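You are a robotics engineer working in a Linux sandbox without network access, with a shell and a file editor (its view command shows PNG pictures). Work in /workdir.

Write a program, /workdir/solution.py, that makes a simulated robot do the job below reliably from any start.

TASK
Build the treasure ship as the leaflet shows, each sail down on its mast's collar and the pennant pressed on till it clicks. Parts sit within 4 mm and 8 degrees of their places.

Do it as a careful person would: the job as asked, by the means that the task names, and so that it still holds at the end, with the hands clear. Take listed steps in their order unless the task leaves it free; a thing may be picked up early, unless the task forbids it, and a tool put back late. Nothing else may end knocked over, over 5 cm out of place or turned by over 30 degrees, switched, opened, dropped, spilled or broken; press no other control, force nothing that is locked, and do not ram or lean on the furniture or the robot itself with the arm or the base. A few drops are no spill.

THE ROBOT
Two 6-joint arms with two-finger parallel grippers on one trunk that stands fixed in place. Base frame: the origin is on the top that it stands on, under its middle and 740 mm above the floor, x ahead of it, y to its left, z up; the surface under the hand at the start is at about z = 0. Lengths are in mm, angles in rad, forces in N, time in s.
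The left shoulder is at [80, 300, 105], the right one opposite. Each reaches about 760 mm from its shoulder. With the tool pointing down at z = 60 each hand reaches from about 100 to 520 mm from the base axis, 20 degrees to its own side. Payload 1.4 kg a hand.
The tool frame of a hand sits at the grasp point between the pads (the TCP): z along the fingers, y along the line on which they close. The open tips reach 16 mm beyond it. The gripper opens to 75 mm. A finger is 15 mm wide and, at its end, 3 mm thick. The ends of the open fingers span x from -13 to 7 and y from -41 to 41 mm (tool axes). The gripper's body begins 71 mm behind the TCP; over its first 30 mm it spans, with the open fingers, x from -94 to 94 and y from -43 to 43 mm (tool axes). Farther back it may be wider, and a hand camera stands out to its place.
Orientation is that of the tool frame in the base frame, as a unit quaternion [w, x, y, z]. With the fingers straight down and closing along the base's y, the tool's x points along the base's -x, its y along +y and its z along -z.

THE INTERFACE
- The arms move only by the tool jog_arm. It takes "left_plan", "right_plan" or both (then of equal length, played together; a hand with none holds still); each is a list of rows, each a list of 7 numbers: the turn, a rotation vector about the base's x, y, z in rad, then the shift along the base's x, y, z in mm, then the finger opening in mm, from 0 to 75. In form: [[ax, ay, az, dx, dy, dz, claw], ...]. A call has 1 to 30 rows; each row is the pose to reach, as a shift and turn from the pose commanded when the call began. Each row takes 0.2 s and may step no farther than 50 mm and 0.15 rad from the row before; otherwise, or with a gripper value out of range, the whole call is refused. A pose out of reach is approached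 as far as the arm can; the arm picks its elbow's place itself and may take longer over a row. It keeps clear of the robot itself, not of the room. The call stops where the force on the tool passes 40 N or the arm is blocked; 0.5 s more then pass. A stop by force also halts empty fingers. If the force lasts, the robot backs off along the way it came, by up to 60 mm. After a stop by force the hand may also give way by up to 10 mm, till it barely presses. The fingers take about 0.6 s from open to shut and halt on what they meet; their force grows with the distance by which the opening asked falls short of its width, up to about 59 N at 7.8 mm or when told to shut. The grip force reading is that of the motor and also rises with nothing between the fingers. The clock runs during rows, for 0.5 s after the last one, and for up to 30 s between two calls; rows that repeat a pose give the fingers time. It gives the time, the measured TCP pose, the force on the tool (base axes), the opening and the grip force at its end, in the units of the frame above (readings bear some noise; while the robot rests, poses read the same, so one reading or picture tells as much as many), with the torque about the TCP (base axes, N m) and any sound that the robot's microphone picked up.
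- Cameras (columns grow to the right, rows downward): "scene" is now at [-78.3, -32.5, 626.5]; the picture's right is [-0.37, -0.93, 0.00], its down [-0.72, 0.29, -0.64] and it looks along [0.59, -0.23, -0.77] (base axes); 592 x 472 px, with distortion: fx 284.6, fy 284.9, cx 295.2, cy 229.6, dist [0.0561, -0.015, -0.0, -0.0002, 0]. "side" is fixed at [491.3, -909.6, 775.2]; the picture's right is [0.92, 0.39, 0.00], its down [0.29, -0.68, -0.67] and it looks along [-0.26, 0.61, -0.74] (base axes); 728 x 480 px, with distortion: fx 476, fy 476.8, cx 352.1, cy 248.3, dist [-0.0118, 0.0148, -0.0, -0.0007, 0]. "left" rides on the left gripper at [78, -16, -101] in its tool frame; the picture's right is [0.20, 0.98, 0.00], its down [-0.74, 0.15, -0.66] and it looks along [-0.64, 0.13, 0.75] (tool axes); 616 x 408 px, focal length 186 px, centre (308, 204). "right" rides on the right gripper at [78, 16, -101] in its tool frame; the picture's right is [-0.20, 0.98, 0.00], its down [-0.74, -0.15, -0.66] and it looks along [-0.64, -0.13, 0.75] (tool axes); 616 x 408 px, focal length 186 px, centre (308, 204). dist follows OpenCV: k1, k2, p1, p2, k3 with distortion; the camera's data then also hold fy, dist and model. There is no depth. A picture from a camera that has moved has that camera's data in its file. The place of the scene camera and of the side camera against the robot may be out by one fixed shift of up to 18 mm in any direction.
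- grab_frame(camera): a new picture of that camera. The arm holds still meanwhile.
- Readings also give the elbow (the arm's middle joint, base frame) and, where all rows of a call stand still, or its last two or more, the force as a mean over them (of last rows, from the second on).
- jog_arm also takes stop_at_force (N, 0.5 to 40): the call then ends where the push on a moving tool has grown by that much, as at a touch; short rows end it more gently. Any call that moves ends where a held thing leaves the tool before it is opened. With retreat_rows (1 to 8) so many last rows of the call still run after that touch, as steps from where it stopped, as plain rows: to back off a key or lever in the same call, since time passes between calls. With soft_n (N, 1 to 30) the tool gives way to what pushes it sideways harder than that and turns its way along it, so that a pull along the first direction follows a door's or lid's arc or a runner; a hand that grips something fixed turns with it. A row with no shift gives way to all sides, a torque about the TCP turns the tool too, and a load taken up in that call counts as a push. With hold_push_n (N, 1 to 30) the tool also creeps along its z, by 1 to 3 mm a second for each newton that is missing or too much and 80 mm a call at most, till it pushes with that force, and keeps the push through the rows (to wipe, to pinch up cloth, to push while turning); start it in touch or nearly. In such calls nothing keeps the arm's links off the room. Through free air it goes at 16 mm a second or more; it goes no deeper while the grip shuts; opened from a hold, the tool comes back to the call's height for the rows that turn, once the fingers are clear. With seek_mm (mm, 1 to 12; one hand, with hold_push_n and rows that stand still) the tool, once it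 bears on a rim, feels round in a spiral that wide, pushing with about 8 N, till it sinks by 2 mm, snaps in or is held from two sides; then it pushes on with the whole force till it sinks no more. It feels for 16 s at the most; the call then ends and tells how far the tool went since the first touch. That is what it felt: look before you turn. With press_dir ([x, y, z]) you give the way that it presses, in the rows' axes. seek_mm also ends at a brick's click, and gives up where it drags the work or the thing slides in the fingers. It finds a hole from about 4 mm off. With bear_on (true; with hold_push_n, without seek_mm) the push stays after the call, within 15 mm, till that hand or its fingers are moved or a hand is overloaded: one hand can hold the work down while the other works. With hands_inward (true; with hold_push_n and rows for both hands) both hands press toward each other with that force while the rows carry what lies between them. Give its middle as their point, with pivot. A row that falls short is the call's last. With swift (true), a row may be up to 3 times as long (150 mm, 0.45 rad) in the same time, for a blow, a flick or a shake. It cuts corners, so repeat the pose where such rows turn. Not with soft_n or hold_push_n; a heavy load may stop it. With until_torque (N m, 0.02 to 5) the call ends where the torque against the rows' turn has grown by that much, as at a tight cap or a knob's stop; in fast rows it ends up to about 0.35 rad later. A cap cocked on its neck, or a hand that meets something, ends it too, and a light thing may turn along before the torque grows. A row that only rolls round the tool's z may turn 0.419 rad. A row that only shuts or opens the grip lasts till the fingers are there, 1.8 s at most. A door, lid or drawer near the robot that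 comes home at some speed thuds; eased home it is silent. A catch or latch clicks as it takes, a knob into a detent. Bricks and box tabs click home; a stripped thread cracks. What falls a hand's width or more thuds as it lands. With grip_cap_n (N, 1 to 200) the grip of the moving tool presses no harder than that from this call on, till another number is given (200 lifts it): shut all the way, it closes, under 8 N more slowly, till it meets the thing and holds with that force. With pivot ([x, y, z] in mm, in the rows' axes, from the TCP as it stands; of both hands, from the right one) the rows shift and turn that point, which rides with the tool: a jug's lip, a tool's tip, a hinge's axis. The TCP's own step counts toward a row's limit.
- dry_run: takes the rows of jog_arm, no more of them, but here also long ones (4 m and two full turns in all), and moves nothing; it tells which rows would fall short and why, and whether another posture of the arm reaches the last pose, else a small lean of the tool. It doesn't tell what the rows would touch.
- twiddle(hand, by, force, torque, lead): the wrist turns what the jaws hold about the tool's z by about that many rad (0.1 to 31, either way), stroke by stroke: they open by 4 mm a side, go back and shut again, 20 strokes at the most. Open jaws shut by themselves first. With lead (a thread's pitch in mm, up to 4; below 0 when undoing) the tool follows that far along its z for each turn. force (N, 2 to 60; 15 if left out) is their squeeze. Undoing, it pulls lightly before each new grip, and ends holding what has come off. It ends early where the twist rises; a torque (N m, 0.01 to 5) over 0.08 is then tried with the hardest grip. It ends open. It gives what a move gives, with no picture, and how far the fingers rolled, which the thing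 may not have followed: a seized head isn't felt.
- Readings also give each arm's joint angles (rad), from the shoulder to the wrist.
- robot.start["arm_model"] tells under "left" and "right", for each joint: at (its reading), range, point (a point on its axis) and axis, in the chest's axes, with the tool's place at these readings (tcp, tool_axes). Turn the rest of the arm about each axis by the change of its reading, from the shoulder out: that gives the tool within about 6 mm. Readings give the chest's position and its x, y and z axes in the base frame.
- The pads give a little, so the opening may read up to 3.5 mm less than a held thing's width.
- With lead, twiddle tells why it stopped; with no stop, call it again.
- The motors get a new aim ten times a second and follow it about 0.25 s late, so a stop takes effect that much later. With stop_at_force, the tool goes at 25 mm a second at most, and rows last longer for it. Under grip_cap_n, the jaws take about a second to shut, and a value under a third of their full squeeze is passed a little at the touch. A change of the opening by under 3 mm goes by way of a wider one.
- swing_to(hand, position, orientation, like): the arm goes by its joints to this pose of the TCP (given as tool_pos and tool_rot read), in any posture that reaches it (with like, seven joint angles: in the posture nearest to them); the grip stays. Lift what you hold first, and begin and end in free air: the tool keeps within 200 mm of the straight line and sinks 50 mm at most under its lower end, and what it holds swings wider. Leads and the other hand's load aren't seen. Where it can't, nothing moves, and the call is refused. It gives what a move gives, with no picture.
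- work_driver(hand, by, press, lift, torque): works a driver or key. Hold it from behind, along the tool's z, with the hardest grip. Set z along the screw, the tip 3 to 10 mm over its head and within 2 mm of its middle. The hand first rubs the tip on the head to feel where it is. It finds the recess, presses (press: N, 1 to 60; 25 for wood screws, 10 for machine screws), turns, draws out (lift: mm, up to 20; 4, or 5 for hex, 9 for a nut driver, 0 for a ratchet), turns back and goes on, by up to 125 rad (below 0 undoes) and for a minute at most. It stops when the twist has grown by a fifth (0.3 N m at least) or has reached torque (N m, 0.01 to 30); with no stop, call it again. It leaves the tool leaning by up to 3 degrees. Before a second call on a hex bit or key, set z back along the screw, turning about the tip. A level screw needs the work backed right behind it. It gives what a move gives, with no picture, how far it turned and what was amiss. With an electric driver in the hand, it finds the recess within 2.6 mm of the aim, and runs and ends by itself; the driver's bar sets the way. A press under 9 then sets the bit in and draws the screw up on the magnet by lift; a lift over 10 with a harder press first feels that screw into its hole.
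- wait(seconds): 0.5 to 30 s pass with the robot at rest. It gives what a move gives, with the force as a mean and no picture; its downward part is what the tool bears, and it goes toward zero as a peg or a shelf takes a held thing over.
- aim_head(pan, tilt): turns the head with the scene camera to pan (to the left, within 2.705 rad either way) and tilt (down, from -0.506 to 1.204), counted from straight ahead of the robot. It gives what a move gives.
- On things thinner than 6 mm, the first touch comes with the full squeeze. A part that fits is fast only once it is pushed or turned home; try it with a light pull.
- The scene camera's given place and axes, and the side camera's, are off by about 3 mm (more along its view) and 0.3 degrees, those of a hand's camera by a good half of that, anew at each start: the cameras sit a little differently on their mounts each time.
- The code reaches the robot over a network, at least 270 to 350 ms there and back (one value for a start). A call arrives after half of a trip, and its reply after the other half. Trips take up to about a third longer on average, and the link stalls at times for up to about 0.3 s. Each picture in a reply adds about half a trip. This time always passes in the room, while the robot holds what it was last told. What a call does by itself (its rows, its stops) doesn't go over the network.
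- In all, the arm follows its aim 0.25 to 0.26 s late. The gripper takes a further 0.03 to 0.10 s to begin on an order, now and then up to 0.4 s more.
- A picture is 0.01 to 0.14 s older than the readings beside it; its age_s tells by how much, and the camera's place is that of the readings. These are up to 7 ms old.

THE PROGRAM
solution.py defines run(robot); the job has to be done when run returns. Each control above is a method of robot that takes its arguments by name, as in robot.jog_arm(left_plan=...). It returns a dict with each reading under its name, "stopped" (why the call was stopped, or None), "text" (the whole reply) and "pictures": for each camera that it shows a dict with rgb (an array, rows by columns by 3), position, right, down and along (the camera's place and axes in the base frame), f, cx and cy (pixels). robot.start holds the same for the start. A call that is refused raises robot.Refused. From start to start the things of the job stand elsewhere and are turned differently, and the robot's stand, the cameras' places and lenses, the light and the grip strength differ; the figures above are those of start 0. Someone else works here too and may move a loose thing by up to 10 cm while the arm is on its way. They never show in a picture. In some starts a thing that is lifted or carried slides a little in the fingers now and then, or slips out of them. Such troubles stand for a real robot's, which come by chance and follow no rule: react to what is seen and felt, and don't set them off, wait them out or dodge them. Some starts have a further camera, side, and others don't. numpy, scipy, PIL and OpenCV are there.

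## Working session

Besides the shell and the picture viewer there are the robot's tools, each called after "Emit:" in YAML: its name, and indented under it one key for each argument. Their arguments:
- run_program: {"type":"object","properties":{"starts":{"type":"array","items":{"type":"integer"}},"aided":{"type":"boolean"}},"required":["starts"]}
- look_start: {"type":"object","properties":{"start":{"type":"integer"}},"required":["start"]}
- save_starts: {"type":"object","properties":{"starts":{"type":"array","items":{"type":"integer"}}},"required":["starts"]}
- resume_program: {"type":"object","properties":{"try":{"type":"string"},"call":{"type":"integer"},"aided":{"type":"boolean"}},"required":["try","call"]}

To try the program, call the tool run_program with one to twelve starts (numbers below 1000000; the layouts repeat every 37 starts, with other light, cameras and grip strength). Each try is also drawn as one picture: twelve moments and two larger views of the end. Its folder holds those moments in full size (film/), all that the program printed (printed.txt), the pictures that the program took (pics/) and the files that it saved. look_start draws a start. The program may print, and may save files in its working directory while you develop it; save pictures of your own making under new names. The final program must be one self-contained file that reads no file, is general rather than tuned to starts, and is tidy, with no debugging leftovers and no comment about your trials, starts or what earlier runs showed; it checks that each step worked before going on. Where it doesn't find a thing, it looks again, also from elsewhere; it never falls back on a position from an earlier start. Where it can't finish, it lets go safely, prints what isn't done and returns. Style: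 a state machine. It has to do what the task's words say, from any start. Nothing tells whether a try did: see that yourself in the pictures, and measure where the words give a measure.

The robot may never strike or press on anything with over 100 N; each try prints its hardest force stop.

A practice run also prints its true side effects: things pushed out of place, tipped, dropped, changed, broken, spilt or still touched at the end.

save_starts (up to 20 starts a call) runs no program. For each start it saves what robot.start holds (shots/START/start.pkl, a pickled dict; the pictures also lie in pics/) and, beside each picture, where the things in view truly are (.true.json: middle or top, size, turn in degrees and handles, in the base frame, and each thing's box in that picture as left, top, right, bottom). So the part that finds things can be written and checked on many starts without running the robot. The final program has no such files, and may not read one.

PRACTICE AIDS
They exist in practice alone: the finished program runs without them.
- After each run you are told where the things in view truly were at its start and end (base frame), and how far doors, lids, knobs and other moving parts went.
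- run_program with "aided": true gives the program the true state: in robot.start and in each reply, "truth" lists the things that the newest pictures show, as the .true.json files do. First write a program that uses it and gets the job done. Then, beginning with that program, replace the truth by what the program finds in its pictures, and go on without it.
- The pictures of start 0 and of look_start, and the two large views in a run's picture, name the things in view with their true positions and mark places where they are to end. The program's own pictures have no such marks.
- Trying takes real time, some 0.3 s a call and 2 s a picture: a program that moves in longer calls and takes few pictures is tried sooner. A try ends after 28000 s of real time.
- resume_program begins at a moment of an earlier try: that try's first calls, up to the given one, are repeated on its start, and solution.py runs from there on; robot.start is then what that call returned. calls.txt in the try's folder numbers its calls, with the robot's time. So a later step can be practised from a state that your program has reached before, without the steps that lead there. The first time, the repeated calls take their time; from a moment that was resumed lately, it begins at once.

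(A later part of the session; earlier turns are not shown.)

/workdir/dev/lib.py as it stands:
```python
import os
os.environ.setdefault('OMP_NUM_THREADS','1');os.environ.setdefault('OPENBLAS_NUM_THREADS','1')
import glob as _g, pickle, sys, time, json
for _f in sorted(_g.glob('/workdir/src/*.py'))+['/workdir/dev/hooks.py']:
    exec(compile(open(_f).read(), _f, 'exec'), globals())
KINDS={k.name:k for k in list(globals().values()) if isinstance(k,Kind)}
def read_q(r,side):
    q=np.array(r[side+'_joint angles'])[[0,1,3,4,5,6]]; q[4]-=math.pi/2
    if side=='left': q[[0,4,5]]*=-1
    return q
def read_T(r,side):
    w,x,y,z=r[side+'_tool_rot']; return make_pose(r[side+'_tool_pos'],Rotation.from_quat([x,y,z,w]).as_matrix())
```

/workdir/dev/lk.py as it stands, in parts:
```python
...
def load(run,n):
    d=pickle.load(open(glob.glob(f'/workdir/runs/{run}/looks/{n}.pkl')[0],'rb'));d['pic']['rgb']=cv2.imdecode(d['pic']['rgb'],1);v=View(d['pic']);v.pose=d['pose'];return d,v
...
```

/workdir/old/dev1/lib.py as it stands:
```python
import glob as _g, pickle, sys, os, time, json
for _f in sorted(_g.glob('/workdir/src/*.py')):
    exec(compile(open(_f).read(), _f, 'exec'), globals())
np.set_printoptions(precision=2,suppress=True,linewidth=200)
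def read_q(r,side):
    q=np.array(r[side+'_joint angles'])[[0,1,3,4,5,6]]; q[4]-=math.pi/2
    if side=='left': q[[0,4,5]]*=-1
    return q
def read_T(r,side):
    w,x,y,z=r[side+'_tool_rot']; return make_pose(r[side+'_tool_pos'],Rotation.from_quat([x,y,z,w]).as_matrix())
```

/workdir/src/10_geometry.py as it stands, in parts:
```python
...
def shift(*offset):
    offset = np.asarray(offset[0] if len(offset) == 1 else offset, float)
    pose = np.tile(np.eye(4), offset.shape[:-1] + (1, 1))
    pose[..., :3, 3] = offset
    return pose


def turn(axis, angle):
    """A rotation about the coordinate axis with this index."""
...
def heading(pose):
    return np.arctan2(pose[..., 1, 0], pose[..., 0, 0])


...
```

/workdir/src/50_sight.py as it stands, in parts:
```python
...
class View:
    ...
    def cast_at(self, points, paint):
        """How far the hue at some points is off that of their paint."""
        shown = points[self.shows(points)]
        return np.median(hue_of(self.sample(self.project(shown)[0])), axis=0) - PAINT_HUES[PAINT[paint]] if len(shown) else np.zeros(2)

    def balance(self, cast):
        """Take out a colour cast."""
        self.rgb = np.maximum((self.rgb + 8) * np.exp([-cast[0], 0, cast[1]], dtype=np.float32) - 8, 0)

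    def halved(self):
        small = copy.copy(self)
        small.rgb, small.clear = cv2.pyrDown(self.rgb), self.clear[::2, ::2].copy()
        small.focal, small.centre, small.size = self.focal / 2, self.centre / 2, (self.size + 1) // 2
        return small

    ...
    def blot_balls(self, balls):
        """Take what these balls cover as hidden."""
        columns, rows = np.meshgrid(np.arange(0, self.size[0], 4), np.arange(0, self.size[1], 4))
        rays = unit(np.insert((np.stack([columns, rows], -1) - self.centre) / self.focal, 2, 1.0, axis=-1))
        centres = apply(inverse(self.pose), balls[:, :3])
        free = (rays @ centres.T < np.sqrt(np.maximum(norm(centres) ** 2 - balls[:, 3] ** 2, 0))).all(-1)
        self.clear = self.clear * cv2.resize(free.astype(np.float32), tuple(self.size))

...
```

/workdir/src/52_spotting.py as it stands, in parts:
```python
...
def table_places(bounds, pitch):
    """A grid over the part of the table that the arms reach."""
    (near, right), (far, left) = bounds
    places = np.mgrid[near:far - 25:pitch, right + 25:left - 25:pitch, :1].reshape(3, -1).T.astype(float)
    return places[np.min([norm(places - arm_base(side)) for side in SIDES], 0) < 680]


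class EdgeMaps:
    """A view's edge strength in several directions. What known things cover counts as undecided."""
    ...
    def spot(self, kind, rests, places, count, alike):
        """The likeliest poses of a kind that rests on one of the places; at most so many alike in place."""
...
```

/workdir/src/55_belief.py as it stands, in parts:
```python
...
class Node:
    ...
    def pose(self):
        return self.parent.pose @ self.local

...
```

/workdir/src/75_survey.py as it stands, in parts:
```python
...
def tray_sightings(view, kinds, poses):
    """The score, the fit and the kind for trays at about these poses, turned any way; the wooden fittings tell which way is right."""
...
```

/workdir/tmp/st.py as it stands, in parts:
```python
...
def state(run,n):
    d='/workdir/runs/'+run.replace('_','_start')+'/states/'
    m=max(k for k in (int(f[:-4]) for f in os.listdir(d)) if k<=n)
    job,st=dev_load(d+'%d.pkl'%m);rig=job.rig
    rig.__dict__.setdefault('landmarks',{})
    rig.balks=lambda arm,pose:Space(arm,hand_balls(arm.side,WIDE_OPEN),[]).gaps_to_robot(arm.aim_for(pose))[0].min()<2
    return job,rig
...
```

View /workdir/tmp/a.png

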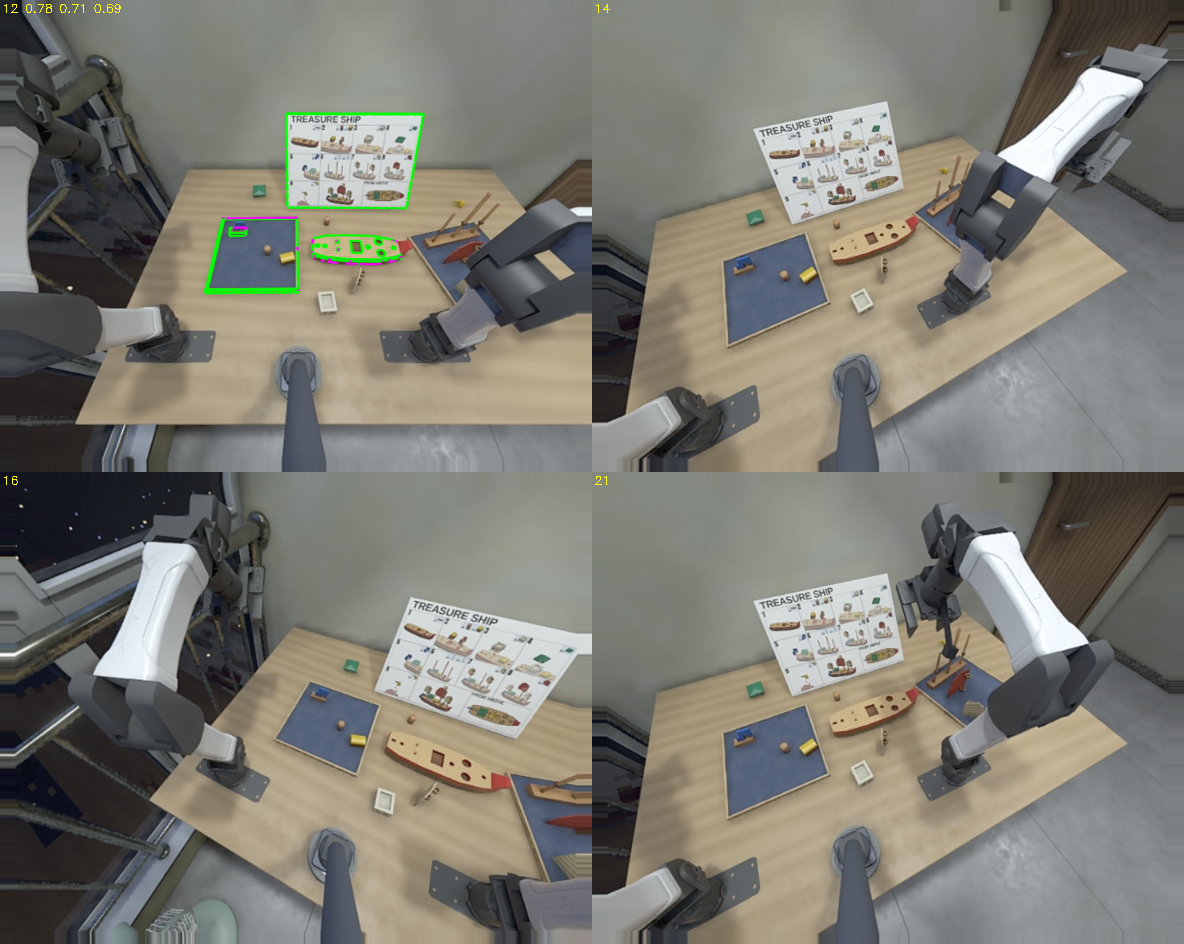

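```bash
cd /workdir && cat tmp/st.py && cat src/52_spotting.py && cat src/42_space.py && ls runs/024_start74/pics | head -12
```

```text
import sys; sys.path.insert(0,'/workdir/dev')
from lib import *
import glob
os.chdir('/workdir/tmp')
def state(run,n):
    d='/workdir/runs/'+run.replace('_','_start')+'/states/'
    m=max(k for k in (int(f[:-4]) for f in os.listdir(d)) if k<=n)
    job,st=dev_load(d+'%d.pkl'%m);rig=job.rig
    rig.__dict__.setdefault('landmarks',{})
    rig.balks=lambda arm,pose:Space(arm,hand_balls(arm.side,WIDE_OPEN),[]).gaps_to_robot(arm.aim_for(pose))[0].min()<2
    return job,rig
def why(run,n,name):
    job,rig=state(run,n);s=[s for s in STEPS if s.name==name][0]
    print(run,name,{k:(a.linkage.errors[:6]/DEG).round(1) for k,a in rig.arms.items()})
    for th in [t for t in rig.things if t.kind is s.kind and t not in job.fitted.values()]:
        p=Planner(rig,th,s,job.bearer(s).pose@shift(s.seat),[]);m=p.best()
        print(' at',th.pose[:3,3],'yaw %.0f lean %.0f'%(heading(th.pose)/DEG,lean(th.pose)/DEG),'low %.1f'%apply(th.pose,th.shape.corners)[:,2].min(),'first',np.isfinite(p.first.costs).sum(1),'last',np.isfinite(p.last.costs).sum(1),'stations',len(p.stations),'cost',m.cost)
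    return p
if __name__=='__main__':
    for a in sys.argv[1:]:
        r,n,name=a.split(':');why(r,int(n),name)
# --------------------------------------------------------------------------
# Spotting: where in a picture a thing of some kind may be.
# --------------------------------------------------------------------------


def table_bounds(view):
    """The corners of the table's top: as far as the colour before the robot goes on."""
    places = np.moveaxis(np.mgrid[100:1000:8, -1100:1100:8, :1][..., 0], 0, -1).astype(float)
    shown = view.shows(places.reshape(-1, 3)).reshape(places.shape[:2])
    rgb = view.sample(view.project(places)[0])
    near, inner = places[:, 0, 0] < 600, np.abs(places[0, :, 1]) < 300
    usual = np.median(rgb[shown & inner & (places[..., 0] < 200)], 0)
    alike = (norm(hue_of(rgb) - hue_of(usual)) < 0.13) & (np.abs(np.log((rgb.sum(-1) + 1) / usual.sum())) < 0.6) & shown
    wide = places[0, alike[near].sum(0) > 0.3 * shown[near].sum(0) + 2, 1]
    across = (places[0, :, 1] > wide.min(initial=-400)) & (places[0, :, 1] < wide.max(initial=400))
    deep = places[alike[:, across].sum(1) > 0.3 * shown[:, across].sum(1) + 2, 0, 0]
    return np.array([(-20, wide.min(initial=-400)), (deep.max(initial=600), wide.max(initial=400))])


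def table_places(bounds, pitch):
    """A grid over the part of the table that the arms reach."""
    (near, right), (far, left) = bounds
    places = np.mgrid[near:far - 25:pitch, right + 25:left - 25:pitch, :1].reshape(3, -1).T.astype(float)
    return places[np.min([norm(places - arm_base(side)) for side in SIDES], 0) < 680]


class EdgeMaps:
    """A view's edge strength in several directions. What known things cover counts as undecided."""

    DIRECTIONS, UNDECIDED, POINTS, TILE = 8, 0.25, 40, 70.0

    def __init__(self, view, screens):
        self.view, self.open = view, view.clear.copy()
        for shape, pose in screens:
            view.blot(self.open, [solid for solid in shape.solids if solid.paints[0] != "felt"], pose)
        self.open[[0, -1]] = self.open[:, [0, -1]] = 0
        self.open = cv2.erode(self.open, np.ones((3, 3))) > 0.99
        slopes = [cv2.Sobel(view.rgb, cv2.CV_32F, *order, scale=1 / 8) for order in ((1, 0), (0, 1))]
        angles = np.arange(self.DIRECTIONS) * math.pi / self.DIRECTIONS
        change = np.array([slopes[0] * math.sin(angle) - slopes[1] * math.cos(angle) for angle in angles])
        power = (change.mean(-1) ** 2 + 2.5 * change.var(-1)) / (1.6 + 0.035 * view.rgb.mean(-1)) ** 2
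        strength = power / (1 + power) * (power / (power.max(0) + 1e-6)) ** 2
        self.maps = np.where(self.open, [cv2.dilate(layer, np.ones((3, 3))) for layer in strength], np.float32(self.UNDECIDED))
        self.paints = np.array([np.where(self.open, likeness(view.rgb, np.array(paint)), self.UNDECIDED) for paint in PAINT.values()], np.float32)

    def read(self, maps, layers, places, points):
        """The mean over points, each in its layer of the maps, when they are shifted to each of the places."""
        view = self.view
        local = (apply(inverse(view.pose), places).T.astype(np.float32)[:, :, None]
                 + (points @ view.pose[:3, :3]).T.astype(np.float32)[:, None])
        scale = view.focal / np.maximum(local[2], 1)
        column, row = (np.clip(local[i] * scale + float(view.centre[i] + 0.5), 0, view.size[i] - 1).astype(int) for i in (0, 1))
        return maps.ravel()[(layers * view.size[1] + row) * view.size[0] + column].mean(1)

    def scores(self, shape, pose, places):
        """How well a shape, posed so at the origin, fits at each of some places that lie close together."""
        middle = places.mean(0)
        eye = apply(inverse(pose), self.view.eye - middle)
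        index, points, kinds = shape.edges_seen_from(eye)[:3]
        points, directions = apply(pose, points), shape.directions[index] @ pose[:3, :3].T
        tangents = self.view.project(points + middle + directions)[0] - self.view.project(points + middle)[0]
        layers = np.round(np.arctan2(tangents[:, 1], tangents[:, 0]) / math.pi * self.DIRECTIONS).astype(int) % self.DIRECTIONS
        edge = evenly(norm(tangents) * (shape.lengths * shape.importance)[index] * EDGE_WEIGHTS[kinds] ** 2, self.POINTS)
        skin = evenly(np.maximum((shape.skin_normals * unit(eye - shape.skin)).sum(1), 0), self.POINTS // 2)
        return (self.read(self.maps, layers[edge], places, points[edge])
                * (0.3 + 0.7 * self.read(self.paints, shape.skin_paints[skin], places, apply(pose, shape.skin[skin]))))

    def spot(self, kind, rests, places, count, alike):
        """The likeliest poses of a kind that rests on one of the places; at most so many alike in place."""
        shape, found = kind.shape, []
        main_paint = self.paints[np.bincount(shape.skin_paints[shape.skin_normals[:, 2] > -0.5]).argmax()]
        painted = cv2.dilate(cv2.blur(main_paint, (3, 3)), np.ones((11, 11)))[None]
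        painted[:, [0, -1]] = painted[:, :, [0, -1]] = 0
        turns = math.ceil(np.clip(shape.radius / 2.2, 18, 60) / kind.folds) if kind.folds < Kind.ROUND else 1
        for rest in rests:
            likely = places[self.read(painted, 0, places, apply(rest, shape.middle)[None]) > 0.35]
            tiles = np.unique(np.round(likely[:, :2] / max(self.TILE, shape.radius)) @ (1, 1000), return_inverse=True)[1]
            yaws = np.arange(turns) / turns / kind.folds if lean(rest) < 0.1 else np.arange(0, 1, min(1 / 20, 1.2 / shape.radius))
            for tile, pose in itertools.product(range(tiles.max(initial=-1) + 1), turn(2, 2 * math.pi * yaws) @ rest):
                near = likely[tiles == tile]
                scores = self.scores(shape, pose, near)
                found.append((scores.max(), shift(near[scores.argmax()]) @ pose))
        chosen = []
        for score, pose in sorted(found, key=lambda item: -item[0])[:200]:
            rivals = sum(norm(apply(pose, shape.middle) - apply(other, shape.middle)) < 0.7 * shape.radius for other in chosen)
            if score > 0.2 and rivals < alike and len(chosen) < count:
                chosen.append(pose)
        return chosen


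def evenly(weights, count):
    """So many indices, spread in proportion to the weights."""
    return np.searchsorted(np.cumsum(weights), (np.arange(count) + 0.5) / count * weights.sum())
# --------------------------------------------------------------------------
# Free space and paths through it.
# --------------------------------------------------------------------------

HEAD_BALLS = np.array([(8, 0, 0, 56)] + [(10 - 0.22 * z, 0, z, 30) for z in range(50, 560, 45)] + [(-110, 0, 610, 70)])
FOOT_BALLS = np.array([(0, 0, 15, 40), (0, 0, 55, 44), (6, 12, 105, 50)])
PARKED_BALLS = np.array([(-0.15 * (z - 200), 0, z, 48) for z in range(160, 420, 50)])
SHOULDER_BALL = np.array([SHOULDER + (48,)], float)
FIXED_BALLS = np.vstack([HEAD_BALLS] + [carried(shift(arm_base(side)), FOOT_BALLS * (1, s, 1, 1)) for side, s in SIDES.items()])
JOINT_WEIGHTS = np.array([400.0, 400, 350, 240, 170, 110])
NO_BALLS = np.zeros((0, 4))


def block(length, width, height, pose):
    """A plain obstacle."""
    return Shape([prism(rectangle(length, width), 0, height, "any")], pitch=1000), pose


def ball_gaps(balls, others):
    """For each ball, its gap to the nearest of the others."""
    a, b = balls[..., :3], others[..., :3]
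    squared = (a * a).sum(-1)[..., None] + (b * b).sum(-1)[..., None, :] - 2 * a @ np.swapaxes(b, -1, -2)
    return (np.sqrt(np.maximum(squared, 0)) - others[..., None, :, 3]).min(-1) - balls[..., 3]


def shape_gaps(balls, obstacles):
    """For each ball, its gap to the table and to obstacles, each a shape and its pose; 45 mm at most."""
    centres, radii = balls[..., :3].reshape(-1, 3), balls[..., 3].ravel()
    gaps = np.minimum(centres[:, 2] - radii, 45.0)
    for shape, pose in obstacles:
        corners, near = apply(pose, shape.corners), np.arange(len(gaps))
        for axis in (2, 1, 0):
            place, reach = centres[near, axis], radii[near] + gaps[near]
            near = near[(place - reach < corners[:, axis].max()) & (place + reach > corners[:, axis].min())]
        if len(near):
            gaps[near] = np.minimum(gaps[near], shape.distance(apply(inverse(pose), centres[near])) - radii[near])
    return gaps.reshape(balls.shape[:-1])


class Space:
    """What one arm, with its gripper and what that holds, has to keep clear of. Unless told, the other arm is taken as parked."""

    def __init__(self, arm, hand, obstacles, other_arm=None):
        self.arm, self.side, self.hand, self.obstacles = arm, arm.side, hand, obstacles
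        if other_arm is None:
            other_arm = carried(shift(arm_base(arm.side) * (1, -1, 1)), PARKED_BALLS)
        self.others = np.vstack([FIXED_BALLS, other_arm])
        own_foot = norm(self.others[:, :2] - arm_base(arm.side)[:2]) < 25
        self.beyond_foot = self.others[~own_foot]

    def gaps_to_robot(self, joints):
        """The gap of each ball of the hand, then of the links, to the rest of the robot; and these balls."""
        frames = link_frames(self.side, joints)
        hand, links = carried(frames[-1], self.hand), link_balls(frames) + (0, 0, 0, 5)
        upper_arm = np.concatenate([carried(frames[0], SHOULDER_BALL), carried(frames[1], LINK_BALLS[1])], -2)
        of_hand = np.minimum(ball_gaps(hand, self.others) - 5, ball_gaps(hand, upper_arm))
        return np.concatenate([of_hand, ball_gaps(links, self.beyond_foot)], -1), np.concatenate([hand, links], -2)

    def gaps(self, joints):
        gaps, balls = self.gaps_to_robot(joints)
        return np.minimum(gaps, shape_gaps(balls, self.obstacles))

    def gap(self, joints):
        return self.gaps(joints).min(-1)

    def path(self, start, goal, margin, chance):
        """Joint waypoints from start to goal, or None. The margin tapers toward tight ends."""
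        ends = np.array([start, goal])
        end_gaps, end_places = self.gap(ends), forward(self.side, ends)[:, :3, 3]

        def free(a, b):
            line = np.linspace(a, b, int(norm((b - a) * JOINT_WEIGHTS) / 16) + 2)
            for joints in (line[::5], line):
                away = norm(forward(self.side, joints)[:, None, :3, 3] - end_places)
                if (self.gap(joints) < np.minimum(margin, (end_gaps - 3 + 0.15 * away).min(1))).any():
                    return False
            return True

        if free(start, goal):
            return [start, goal]
        trees = ([[start]], [[goal]])
        for attempt in range(250):
            via = self.stopover(start, goal, chance, min(1.0, (attempt + 3) / 40))
            if via is None:
                continue
            joined = []
            for tree in trees:
                for branch in sorted(tree, key=lambda b: norm((b[-1] - via) * JOINT_WEIGHTS))[:2]:
                    if free(branch[-1], via):
                        tree.append(branch + [via])
                        joined.append(branch)
                        break
            if len(joined) == 2:
                rest, route = joined[0][1:] + [via] + joined[1][::-1], [start]
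                while rest:
                    far = next((i for i in range(len(rest) - 1, 0, -1) if free(route[-1], rest[i])), 0)
                    route, rest = route + [rest[far]], rest[far + 1:]
                return route
        return None

    def stopover(self, start, goal, chance, spread):
        """A free posture between two others and above them."""
        between = start + np.clip(chance.uniform(-0.4, 1.4), 0, 1) * (goal - start)
        raised = np.r_[between[0], -0.6, 1.6, 1.0, 0, between[5]]
        via = between + chance.uniform(0, spread) * (raised - between) + chance.normal(0, 0.25 * spread, 6)
        via = np.clip(via, JOINT_LOW + 0.1, JOINT_HIGH - 0.1)
        return via if self.arm.solve(forward(self.side, via))[1] > 0.05 and self.gap(via) > 15 else None
000_left.json
000_left.png
000_right.json
000_right.png
000_scene.json
000_scene.png
000_side.json
000_side.png
001_left.json
001_left.png
003_left.json
003_left.png
```

```bash
cd /workdir && cat > tmp/tr.py <<'E'
from st import *
from lk import load
from models import overlay,grid
job,rig=state('024_74',0)
rig.table=np.array([[-20,-820],[740,444.]])
ims=[]
for n in (12,14,19,21,26,28):
    d,v=load('024_start74',n)
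    # arms
    w={12:1.3,14:1.3,19:.1,21:.1,26:.6,28:.6}[n]
    balls=np.vstack([a.balls(RAISED+np.eye(6)[0]*SIDES[a.side]*w) for a in rig.arms.values()])
    v.blot_balls(balls)
    v.balance(v.cast_at(np.linspace(HEAD_BALLS[1, :3], HEAD_BALLS[8, :3], 60), "steel"))
    maps=EdgeMaps(v.halved(),[(KINDS[k].shape,p) for k,p in d['all']])
    ps=maps.spot(BARE_TRAY,[np.eye(4)],table_places(rig.table,9),3,3)
    true=shift(285,-511,0)@turn(2,-75*DEG)
    print(n,[(p[:2,3].round(),round(heading(p)/DEG)) for p in ps])
    f=sorted(tray_sightings(v,[RIGGING_TRAY],ps),key=lambda x:-x[0])
    print('   ',[(round(s,2),g.pose[:2,3].round(),round(heading(g.pose)/DEG),g.count) for s,g,k in f[:3]])
    f=list(tray_sightings(v,[RIGGING_TRAY],[true]))
    print('  T',[(round(s,2),g.pose[:2,3].round(),round(heading(g.pose)/DEG),g.count) for s,g,k in f[:4]])
    ims.append((v.rgb*v.clear[...,None]).astype(np.uint8)[60:400,200:])
cv2.imwrite('/workdir/tmp/a.png',np.vstack([np.hstack(ims[:3]),np.hstack(ims[3:])])[...,::-1])
E
cd tmp && python tr.py; cd ..; python - <<'E'
import cv2,glob,numpy as np
fs=['runs/024_start74/pics/003_left.png']+sorted(glob.glob('runs/024_start74/pics/00[4-6]_right.png'))+['runs/024_start74/pics/000_scene.png']
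print(fs)
ims=[cv2.resize(cv2.imread(f),(462,306)) for f in fs]
cv2.imwrite('tmp/b.png',np.vstack([np.hstack(ims[:2]),np.hstack(ims[2:4])]))
E
```

```text
12 [(array([331.,  96.]), 0), (array([304., 132.]), 84), (array([340., 114.]), 6)]
    [(np.float64(0.48), array([322., 117.]), -90, 420), (np.float64(0.46), array([323., 118.]), -89, 420), (np.float64(0.46), array([323., 118.]), -90, 420)]
  T [(np.float64(0.68), array([ 288., -514.]), -75, 358), (np.float64(0.37), array([ 292., -518.]), 15, 347), (np.float64(0.49), array([ 287., -514.]), 105, 262), (np.float64(0.49), array([ 291., -518.]), -165, 288)]
14 [(array([349., 105.]), 0), (array([340., 132.]), 6), (array([304., 132.]), 84)]
    [(np.float64(0.57), array([325., 119.]), -90, 419), (np.float64(0.57), array([325., 119.]), -90, 420), (np.float64(0.57), array([324., 119.]), -90, 420)]
  T [(np.float64(0.67), array([ 288., -514.]), -76, 224), (np.float64(0.4), array([ 291., -517.]), 14, 193), (np.float64(0.51), array([ 286., -514.]), 104, 163), (np.float64(0.47), array([ 292., -517.]), -166, 166)]
19 [(array([ 349., -507.]), 12), (array([ 349., -507.]), 6), (array([349., 114.]), 0)]
    [(np.float64(0.49), array([326., 120.]), -90, 419), (np.float64(0.44), array([315., 109.]), -180, 419), (np.float64(0.43), array([326., 120.]), 90, 419)]
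  T [(np.float64(0.66), array([ 287., -514.]), -75, 378), (np.float64(0.34), array([ 302., -525.]), 14, 418), (np.float64(0.44), array([ 269., -522.]), 105, 292), (np.float64(0.35), array([ 302., -525.]), -165, 377)]
21 [(array([349., 123.]), 0), (array([ 367., -507.]), 18), (array([340., 132.]), 6)]
    [(np.float64(0.57), array([325., 119.]), -90, 419), (np.float64(0.57), array([325., 119.]), -90, 420), (np.float64(0.52), array([325., 119.]), 90, 420)]
  T [(np.float64(0.6), array([ 287., -513.]), -76, 283), (np.float64(0.32), array([ 302., -523.]), 14, 314), (np.float64(0.48), array([ 286., -514.]), 104, 226), (np.float64(0.36), array([ 302., -524.]), -166, 277)]
26 [(array([340., 132.]), 0), (array([340., 114.]), 6), (array([ 277., -534.]), 24)]
    [(np.float64(0.49), array([324., 118.]), -90, 420), (np.float64(0.49), array([326., 119.]), 180, 419), (np.float64(0.47), array([326., 119.]), 180, 420)]
  T [(np.float64(0.64), array([ 287., -513.]), -75, 415), (np.float64(0.34), array([ 301., -523.]), 15, 420), (np.float64(0.47), array([ 285., -514.]), 105, 334), (np.float64(0.38), array([ 301., -523.]), -165, 409)]
28 [(array([349., 105.]), 0), (array([340., 132.]), 6), (array([340., 132.]), 84)]
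    [(np.float64(0.58), array([325., 119.]), -90, 419), (np.float64(0.58), array([325., 119.]), -90, 420), (np.float64(0.58), array([325., 119.]), -90, 420)]
  T [(np.float64(0.64), array([ 287., -513.]), -76, 299), (np.float64(0.32), array([ 294., -517.]), 14, 289), (np.float64(0.49), array([ 286., -513.]), 104, 220), (np.float64(0.39), array([ 297., -519.]), -166, 256)]
['runs/024_start74/pics/003_left.png', 'runs/024_start74/pics/004_right.png', 'runs/024_start74/pics/000_scene.png']Traceback (most recent call last):
  File "<stdin>", line 5, in <module>
    return _nx.concatenate(arrs, 0, dtype=dtype, casting=casting)
           ~~~~~~~~~~~~~~~^^^^^^^^^^^^^^^^^^^^^^^^^^^^^^^^^^^^^^^
ValueError: all the input array dimensions except for the concatenation axis must match exactly, but along dimension 1, the array at index 0 has size 924 and the array at index 1 has size 462
```

```bash
cd /workdir && ./lg 024_81 0 800 'STATE (survey|search|gather|recover)|SETBACK|=====|TOWED|BLOCKED|found barrel' | cut -c1-170; echo; ./lg 024_86 0 900 'STATE (survey|search|recover|trim)|SETBACK|=====|TOWED|BLOCKED' | cut -c1-170
```

```text
0/0 STATE survey None
48/191 found barrel 0.66 2 e-0.9,-0.9,-0.0 y0 t0/0 z0
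52/207 found barrel 0.64 2 e0.2,-2.9,0.0 y0 t0/0 z0
64/256 STATE gather None
64/256 STATE gather fore sail
64/256 STATE gather large sail
64/256 STATE gather fore sail
64/256 STATE gather pennant
64/256 STATE gather fore mast
64/256 STATE gather tall mast
64/256 ===== move barrel right cost 4.5 w 20 at [ 1.5 0. 32. ] [ 0. 0. -1.] pitch [0, 0] from [265. -90. -0.] LAST [359. -24. 30.] -44
142/341 SETBACK no way to bring the starboard barrel to its place
142/341 STATE recover starboard barrel
146/375 found barrel 0.39 2 e-0.6,-2.7,-0.0 y0 t1/0 z0
196/375 SETBACK no way to bring the starboard barrel to its place
196/375 STATE recover starboard barrel
200/412 found barrel 0.46 2 e-0.9,-1.5,0.0 y0 t1/0 z0
254/412 SETBACK no way to bring the starboard barrel to its place
254/412 STATE recover starboard barrel
258/448 found barrel 0.61 2 e-1.4,-1.4,0.0 y0 t0/0 z0
258/448 ===== move chest left cost 6.1 w 40 at [-4. 0. 28.3] [ 0.3 0. -1. ] pitch [5, 15] from [244. 168. -0.] LAST [338. 43. 30.] -89
285/507 ===== move cabin right cost 8.8 w 52 at [-8.1 0. 22. ] [ 0.7 0. -0.7] pitch [45, 45] from [152. 258. 1.] LAST [338. 99. 40.] 91
295/532 SETBACK the right arm stopped: out of reach
295/532 STATE recover cabin
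301/555 ===== move cabin left cost 14.0 w 42 at [ 0. 3.7 25.4] [ 0. -0.5 -0.9] pitch [30, 30] from [151. 258. 1.] to [140. 5. 0.] -90
324/600 ===== move cabin left cost 4.5 w 52 at [-4. 0. 25.3] [ 0.3 0. -1. ] pitch [15, 15] from [140. 4. 0.] LAST [337. 99. 40.] -89
348/649 ===== move roof left cost 5.1 w 48 at [ 0. 1.5 21. ] [ 0. 0. -1.] pitch [1, 1] from [182. 103. 0.] LAST [338. 99. 61.] 91
369/693 BLOCKED 5.33 7
386/731 ===== move rudder left cost 5.4 w 6.0 at [-4.5 0. 56. ] [ 0. 0. -1.] pitch [0, 0] from [402. 380. 8.] LAST [336. 158. 6.] -89
421/808 ===== move short mast right cost 4.0 w 8 at [ -4.3 0. 104.3] [ 0.5 0. -0.9] pitch [30, 30] from [ 424. -218. 8.] LAST [336. 136. 16.] 46
453/882 ===== move tall mast right cost 4.9 w 10 at [ -4.3 0. 163.7] [ 0.5 0. -0.9] pitch [30, 30] from [ 423. -287. 8.] LAST [338. 10. 16.] 46
482/944 ===== move short mast right cost 3.5 w 8 at [-4.4 0. 85.9] [ 0.7 0. -0.7] pitch [45, 45] from [ 423. -357. 8.] LAST [339. -65. 16.] 61
513/1009 ===== move small sail left cost 4.2 w 3.0 at [-37.2 9. 51.3] [ 0.5 0. -0.9] pitch [30, 30] from [ 100. -137. 0.] LAST [337. 136. 82.] -69
568/1148 ===== move small sail right cost 5.9 w 3.0 at [-34.5 9. 35.3] [ 0.5 0. -0.9] pitch [30, 30] from [ 165. -290. 0.] LAST [339. -65. 82.] -9
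622/1272 ===== move large sail right cost 9.5 w 3.0 at [-39.2 10. 85. ] [ 0. 0. -1.] pitch [0, 0] from [ 343. -276. 8.] to [ 344. -276. 8.] -60
654/1340 ===== move large sail left cost 3.8 w 3.0 at [-56.3 10. 67.9] [ 0.7 0. -0.7] pitch [45, 45] from [ 343. -276. 8.] LAST [339. 10. 100.] -69
704/1461 ===== move pennant right cost 13.9 w 16 at [-1.5 0. 25. ] [ 0. 0. -1.] pitch [1, 0] from [ 249. -241. 8.] to [151. 58. 0.] -30
729/1531 ===== move pennant left cost 6.4 w 16 at [-8.1 0. 21. ] [ 0.7 0. -0.7] pitch [45, 47] from [156. 63. 0.] LAST [339. 16. 205.] -89

0/0 STATE survey None
61/238 ===== move barrel left cost 3.9 w 20 at [ 1.5 0. 32. ] [ 0. 0. -1.] pitch [0, 0] from [384. 214. -0.] LAST [297. 44. 30.] -129
85/299 ===== move barrel left cost 4.4 w 20 at [-4. 0. 31.3] [ 0.3 0. -1. ] pitch [15, 15] from [517. 495. -0.] LAST [282. 8. 30.] -113
112/357 ===== move chest left cost 4.8 w 40 at [ 1.5 0. 29. ] [ 0. 0. -1.] pitch [0, 0] from [429. 158. -0.] LAST [227. 53. 30.] 157
114/362 SETBACK the chest isn't seen where it should be
114/362 STATE recover chest
123/386 ===== move chest left cost 5.7 w 40 at [ 4. 0. 28.3] [-0.3 0. -1. ] pitch [14, 15] from [460. 205. 0.] LAST [227. 53. 30.] 157
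148/435 ===== move cabin left cost 4.0 w 42 at [ 0. 1.5 26. ] [ 0. 0. -1.] pitch [1, 0] from [253. 452. 8.] LAST [177. 75. 40.] -23
175/492 ===== move roof left cost 5.1 w 48 at [ 0. 1.5 21. ] [ 0. 0. -1.] pitch [0, 0] from [398. 358. 8.] LAST [177. 75. 61.] -24
194/531 BLOCKED 6.37 7
212/566 ===== move rudder left cost 6.2 w 6.0 at [-7.5 0. 56. ] [ 0. 0. -1.] pitch [2, 0] from [397. 420. 8.] LAST [123. 99. 6.] -24
243/635 ===== move short mast right cost 4.0 w 8 at [ -4.3 0. 104.3] [ 0.5 0. -0.9] pitch [30, 30] from [ 388. -309. 8.] LAST [143. 90. 16.] 81
270/699 ===== move tall mast right cost 4.8 w 10 at [ -4.3 0. 163.7] [ 0.5 0. -0.9] pitch [30, 30] from [ 396. -239. 8.] LAST [259. 40. 16.] 66
297/757 ===== move short mast right cost 3.8 w 8 at [ -4.3 0. 104.3] [ 0.5 0. -0.9] pitch [30, 30] from [ 405. -170. 8.] LAST [326. 10. 16.] 66
325/813 ===== move small sail right cost 6.0 w 3.0 at [-27.2 9. 61.7] [ 0.5 0. -0.9] pitch [30, 30] from [ 274. -169. 8.] LAST [143. 90. 82.] 76
358/892 STATE trim aft sail
374/934 ===== move small sail right cost 7.2 w 18.45 at [ 4.4 1.2 50.7] [-0.7 0. -0.7] pitch [45, 45] from [ 539. -350. 0.] LAST [327. 10. 82.] -84
406/1010 STATE trim fore sail
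421/1049 ===== move large sail right cost 7.6 w 20.45 at [ 4.4 1.2 66.9] [-0.7 0. -0.7] pitch [45, 44] from [ 317. -219. 8.] LAST [258. 41. 100.] -83
456/1135 STATE trim large sail
473/1191 ===== move pennant right cost 13.2 w 16 at [-4. 0. 24.3] [ 0.3 0. -1. ] pitch [15, 15] from [ 288. -261. 8.] to [131. -60. 0.] 30
506/1240 ===== move pennant left cost 13.0 w 16 at [ 1.5 0. 25. ] [ 0. 0. -1.] pitch [0, 0] from [132. -59. -0.] to [131. -60. 0.] 30
539/1302 ===== move pennant left cost 13.0 w 16 at [ 1.5 0. 25. ] [ 0. 0. -1.] pitch [1, 0] from [131. -63. 0.] to [131. -60. 0.] 30
571/1356 ===== move pennant left cost 13.0 w 16 at [ 1.5 0. 25. ] [ 0. 0. -1.] pitch [1, 0] from [132. -63. 0.] to [131. -60. 0.] 30
603/1410 ===== move pennant left cost 13.0 w 16 at [ 1.5 0. 25. ] [ 0. 0. -1.] pitch [0, 0] from [131. -64. 0.] to [131. -60. 0.] 30
635/1464 ===== move pennant left cost 13.0 w 16 at [ 1.5 0. 25. ] [ 0. 0. -1.] pitch [1, 0] from [132. -62. 0.] to [131. -60. 0.] 30
667/1519 ===== move pennant left cost 13.0 w 16 at [ 1.5 0. 25. ] [ 0. 0. -1.] pitch [0, 0] from [132. -61. 0.] to [131. -60. 0.] 30
699/1573 ===== move pennant left cost 13.0 w 16 at [ 1.5 0. 25. ] [ 0. 0. -1.] pitch [1, 0] from [132. -62. 0.] to [131. -60. 0.] 30
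731/1626 ===== move pennant left cost 13.0 w 16 at [ 1.5 0. 25. ] [ 0. 0. -1.] pitch [1, 0] from [132. -62. 0.] to [131. -60. 0.] 30
763/1681 ===== move pennant left cost 13.0 w 16 at [ 1.5 0. 25. ] [ 0. 0. -1.] pitch [0, 0] from [131. -62. 0.] to [131. -60. 0.] 30
795/1735 ===== move pennant left cost 13.0 w 16 at [ 1.5 0. 25. ] [ 0. 0. -1.] pitch [1, 0] from [131. -62. 0.] to [131. -60. 0.] 30
827/1788 ===== move pennant left cost 13.0 w 16 at [ 1.5 0. 25. ] [ 0. 0. -1.] pitch [0, 0] from [130. -62. 0.] to [131. -60. 0.] 30
```

```bash
cd /workdir && cat src/60_grasps.py; W=330 ./lg 024_81 88 142 | cut -c1-330 | head -8; W=330 ./lg 024_86 496 506 | head -12
```

```text
# --------------------------------------------------------------------------
# Grasps, and what it costs to use them at a pose.
# --------------------------------------------------------------------------

STAND_OFF, LIFT, HOVER = 50.0, 35.0, 16.0
PLAY_TO_TAKE, PLAY_TO_LEAVE = 9.0, 5.0
PAD_SPOTS = ((-3.2, 3, 0.2), (-1.5, 10, 0.6), (3.8, 13.2, 3), (-5, 13.2, 3))  # x and z on the pad, and the cost of holding there
Grasps = namedtuple("Grasps", "poses widths costs")


@functools.lru_cache(maxsize=None)
def grasps_of(kind):
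    """Tool poses in the part's frame: from all round each pinch, wherever the fingers meet nothing else of it."""
    found = []
    points = np.vstack([kind.shape.points, kind.shape.skin])
    for pinch, sign, (pad_x, pad_z, cost) in itertools.product(kind.pinches, (1, -1), PAD_SPOTS):
        closing = sign * np.asarray(pinch.axis)
        from_above = make_pose(pinch.point, np.transpose([np.cross(closing, -Z), closing, -Z]))
        poses = from_above @ turn(1, np.arange(24) * 15 * DEG) @ shift(-pad_x, 0, -pad_z)
        x, y, z = np.moveaxis(apply(inverse(poses), points), -1, 0)
        in_finger = (np.abs(y) > pinch.width / 2 + 0.5) & (z < 17) & (x < FINGER_EDGE + 2) & (x > finger_section(z)[0] - 2)
        too_deep = (z < -44) | ((z < 24 - STAND_OFF) & (np.abs(x) < 14))
        found += [(pose, pinch.width, pinch.cost + cost) for pose in poses[~(in_finger | too_deep).any(1)]]
    return Grasps(*(np.array(column) for column in zip(*found)))


def opening_for(width, play):
    return min(WIDE_OPEN, width + 2 * play)


def closing_hand(side, width, play):
    """The balls of the open hand, and of its fingers' ends on their way to a part."""
    hands = [hand_balls(side, opening) for opening in np.linspace(opening_for(width, play), width, 3)]
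    return np.vstack(hands[:1] + [hand[hand[:, 2] > 0] for hand in hands[1:]])


def clearance_costs(space, joints):
    """The cost of passing through stages of joint angles, one column to a candidate, so near to things."""
    costs = np.full(joints.shape[1], np.inf)
    slim = np.flatnonzero(space.hand[:, 3] < 5)
    for first in range(0, len(costs), 150):
        batch = first + np.flatnonzero(space.gap(joints[0, first:first + 150]) > -0.5)
        if len(batch):
            gaps = space.gaps(joints[:, batch]).min(0)
            tips, body = gaps[:, slim].min(1), np.delete(gaps, slim, axis=1).min(1)
            costs[batch] = np.where((tips > -0.5) & (body > 2.5), 4 / np.maximum(tips + 1, 0.5) + 16 / np.maximum(body, 1), np.inf)
    return costs


def grasp_costs(arm, grasps, poses, obstacles, rise, play, watched, surcharge=0.0):
    """For each grasp of a part that may have any of some poses: its least cost, and the index of that pose.

    The hand has to get there along its fingers and to rise from there; the camera should see the watched point.
    """
    side, tools = arm.side, poses @ grasps.poses[:, None]
    joints, room = arm.solve(tools)
    lowest = (tools[..., 2, :3] @ hand_balls(side, 20)[-21:, :3].T).min(-1) + tools[..., 2, 3]
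    costs = 0.25 / np.maximum(room, 0.1) + 1.5 * (1 + tools[..., 2, 2]) + 0.4 * joints[..., 4] ** 2 + grasps.costs[:, None] + surcharge
    costs[(room < 0.1) | (tools[..., 2, 2] > 0.3) | (lowest < 15)] = np.inf
    for width in np.unique(grasps.widths):
        tried = np.isfinite(costs) & (grasps.widths == width)[:, None]
        if not tried.any():
            continue
        at = tools[tried]
        stages = np.array([at, at @ shift(0, 0, -STAND_OFF / 2), at @ shift(0, 0, -STAND_OFF)]
                          + [shift(0, 0, height) @ at for height in np.linspace(0, rise, int(rise / 36) + 2)[1:]])
        joints, room = arm.solve(stages)
        smooth = (room.min(0) > 0.1) & (np.abs(joints - joints[0]).max((0, 2)) < 0.9)
        extra = np.full(len(at), np.inf)
        extra[smooth] = clearance_costs(Space(arm, closing_hand(side, width, play), obstacles), joints[:, smooth])
        cameras = stages[-1] @ camera_mount(side)
        local = apply(inverse(cameras), watched)
        sight_lines = np.insert(np.linspace(cameras[:, :3, 3], watched, 9)[1:-1], 3, 0, axis=-1)
        extra += np.clip(6 * (np.abs(local[:, 1]) / np.maximum(local[:, 2], 1) - 0.9), 0, 3)
        costs[tried] += extra + 1.5 * (shape_gaps(sight_lines, obstacles).min(0) < 2)
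    return costs.min(1), costs.argmin(1)
89/328 STATE check port barrel
90/328 look r | hull 0.80 e0.2,-1.5,-0.0 y0 t0/0 z0 | rig 0.90 | barrel 0.64 e0.5,-1.5,-0.1 y0 t0/0 z30
90/328 STATE choose port barrel
93/341 TEXT left hand would fall short: row 23, 24, 25, 26, 27, 28 (row 23: the arm would meet the robot's body; short by 5.0 mm and 0.0 rad; another posture of the arm reaches the last pose)
94/341 TEXT left hand would fall short: row 23, 24, 25, 26, 27, 28 (row 23: the arm would meet the robot's body; short by 5.0 mm and 0.0 rad; another posture of the arm reaches the last pose)
95/341 TEXT left hand would fall short: row 24, 25, 26, 27, 28 (row 24: the arm would meet the robot's body; short by 21.0 mm and 0.0 rad; no clear posture reaches the last pose from here; it does with the tool t
96/341 TEXT left hand would fall short: row 24, 25, 26, 27, 28 (row 24: the arm would meet the robot's body; short by 21.0 mm and 0.0 rad; no clear posture reaches the last pose from here; it does with the tool t
97/341 TEXT left hand would fall short: row 23, 24, 25, 26, 27, 28 (row 23: the arm would meet the robot's body; short by 7.0 mm and 0.0 rad; no clear posture reaches the last pose from here; it does with the too
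497/1240 TEXT left hand would fall short: row 18, 19, 20, 21, 22, 23, 24, 25, 26, 27, 28 (row 18: the arm would meet the robot's body; short by 25.0 mm and 0.192 rad; another posture of the arm reaches the last pos
498/1240 TEXT left hand would fall short: row 18, 19, 20, 21, 22, 23, 24, 25, 26, 27, 28 (row 18: the arm would meet the robot's body; short by 24.0 mm and 0.192 rad; another posture of the arm reaches the last pos
499/1240 TEXT left hand would fall short: row 18, 19, 20, 21, 22, 23, 24, 25, 26, 27, 28 (row 18: the arm would meet the robot's body; short by 25.0 mm and 0.192 rad; another posture of the arm reaches the last pos
500/1240 TEXT left hand would fall short: row 18, 19, 20, 21, 22, 23, 24, 25, 26, 27, 28 (row 18: the arm would meet the robot's body; short by 23.0 mm and 0.175 rad; another posture of the arm reaches the last pos
501/1240 TEXT left hand would fall short: row 18, 19, 20, 21, 22, 23, 24, 25, 26, 27, 28 (row 18: the arm would meet the robot's body; short by 10.0 mm and 0.07 rad; another posture of the arm reaches the last pose
502/1240 TEXT left hand would fall short: row 18, 19, 20, 21, 22, 23, 24, 25, 26, 27, 28 (row 18: the arm would meet the robot's body; short by 25.0 mm and 0.192 rad; another posture of the arm reaches the last pos
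503/1240 TEXT left hand would fall short: row 18, 19, 20, 21, 22, 23, 24, 25, 26, 27, 28 (row 18: the arm would meet the robot's body; short by 10.0 mm and 0.07 rad; another posture of the arm reaches the last pose
504/1240 TEXT left hand would fall short: row 18, 19, 20, 21, 22, 23, 24, 25, 26, 27, 28 (row 18: the arm would meet the robot's body; short by 26.0 mm and 0.192 rad; another posture of the arm reaches the last pos
505/1240 TEXT left hand would fall short: row 17 (row 17: joint 4 at its end (1 is at the shoulder); short by 26.0 mm and 5.009 rad; another posture of the arm reaches the last pose)
506/1240 TEXT left hand would fall short: row 17 (row 17: joint 4 at its end (1 is at the shoulder); short by 26.0 mm and 5.009 rad; another posture of the arm reaches the last pose)
506/1240 ===== move pennant left cost 13.0 w 16 at [ 1.5 0. 25. ] [ 0. 0. -1.] pitch [0, 0] from [132. -59. -0.] to [131. -60. 0.] 30
506/1240 STATE fetch pennant
```

```bash
cd /workdir && grep -n -A14 "^PENNANT\|^BARREL" src/45_parts.py | cut -c1-170 | head -60; sed -n '/^class Kind/,/^def /p' src/45_parts.py; grep -n "JOINT_LOW\|JOINT_HIGH" src/20_arm.py | head -3
```

```text
class Kind:
    """A sort of thing: its shape, in how many turns about z it looks alike, where it can be pinched,
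    and where it can be pushed to swing it round a mast."""

    ROUND = 24

    def __init__(self, name, shape, folds=1, pinches=(), vanes=()):
        self.name, self.shape, self.folds, self.pinches, self.vanes = name, shape, folds, pinches, vanes
        self.symmetries = turn(2, np.arange(folds) * 2 * math.pi / folds)
        cells = np.unique(np.round(np.vstack([shape.corners, shape.skin]) / 14), axis=0, return_index=True)[1]
        self.balls = np.insert(np.vstack([shape.corners, shape.skin])[cells], 3, 6.0, axis=1)

    def rests(self):
        """The poses in which it can lie on the floor at the origin, the upright one first."""
        bodies = [ConvexHull(solid.rings.reshape(-1, 3)) for solid in self.shape.solids]
        centre = np.average([body.points.mean(0) for body in bodies], axis=0, weights=[body.area for body in bodies])
        planes = ConvexHull(self.shape.corners - centre).equations
        downs = [-Z]
        for *down, offset in planes:
            beside = (planes[:, :3] @ down < 0.9999) & (planes[:, :3] @ down > 0)
            slant = np.sqrt(1 - (planes[beside, :3] @ down) ** 2)
            footing = ((planes[beside, :3] @ down * offset - planes[beside, 3]) / slant).min(initial=9)
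            alike = (self.symmetries[:, :3, :3] @ down) @ np.transpose(downs)
            if footing > max(0.5, -0.05 * offset) and (np.abs(alike) if self is BARREL else alike).max() < 0.93:
                downs.append(np.array(down))
        poses = [turn(1, math.acos(-np.clip(d[2], -1, 1))) @ turn(2, -math.atan2(d[1], d[0] + 1e-9)) for d in downs]
        return [shift(*-apply(pose, self.shape.middle)[:2], -apply(pose, self.shape.corners)[:, 2].min()) @ pose for pose in poses]


def pinch_row(height, axis, width, cost, aside):
6:JOINT_LOW = np.array([-2.58, -1.535, 0.55, -1.535, -1.535, -2.059])
7:JOINT_HIGH = np.array([2.58, 2.059, 3.05, 1.535, 1.535, 2.059])
65:    return np.minimum(joints - JOINT_LOW, JOINT_HIGH - joints).min(-1)
```

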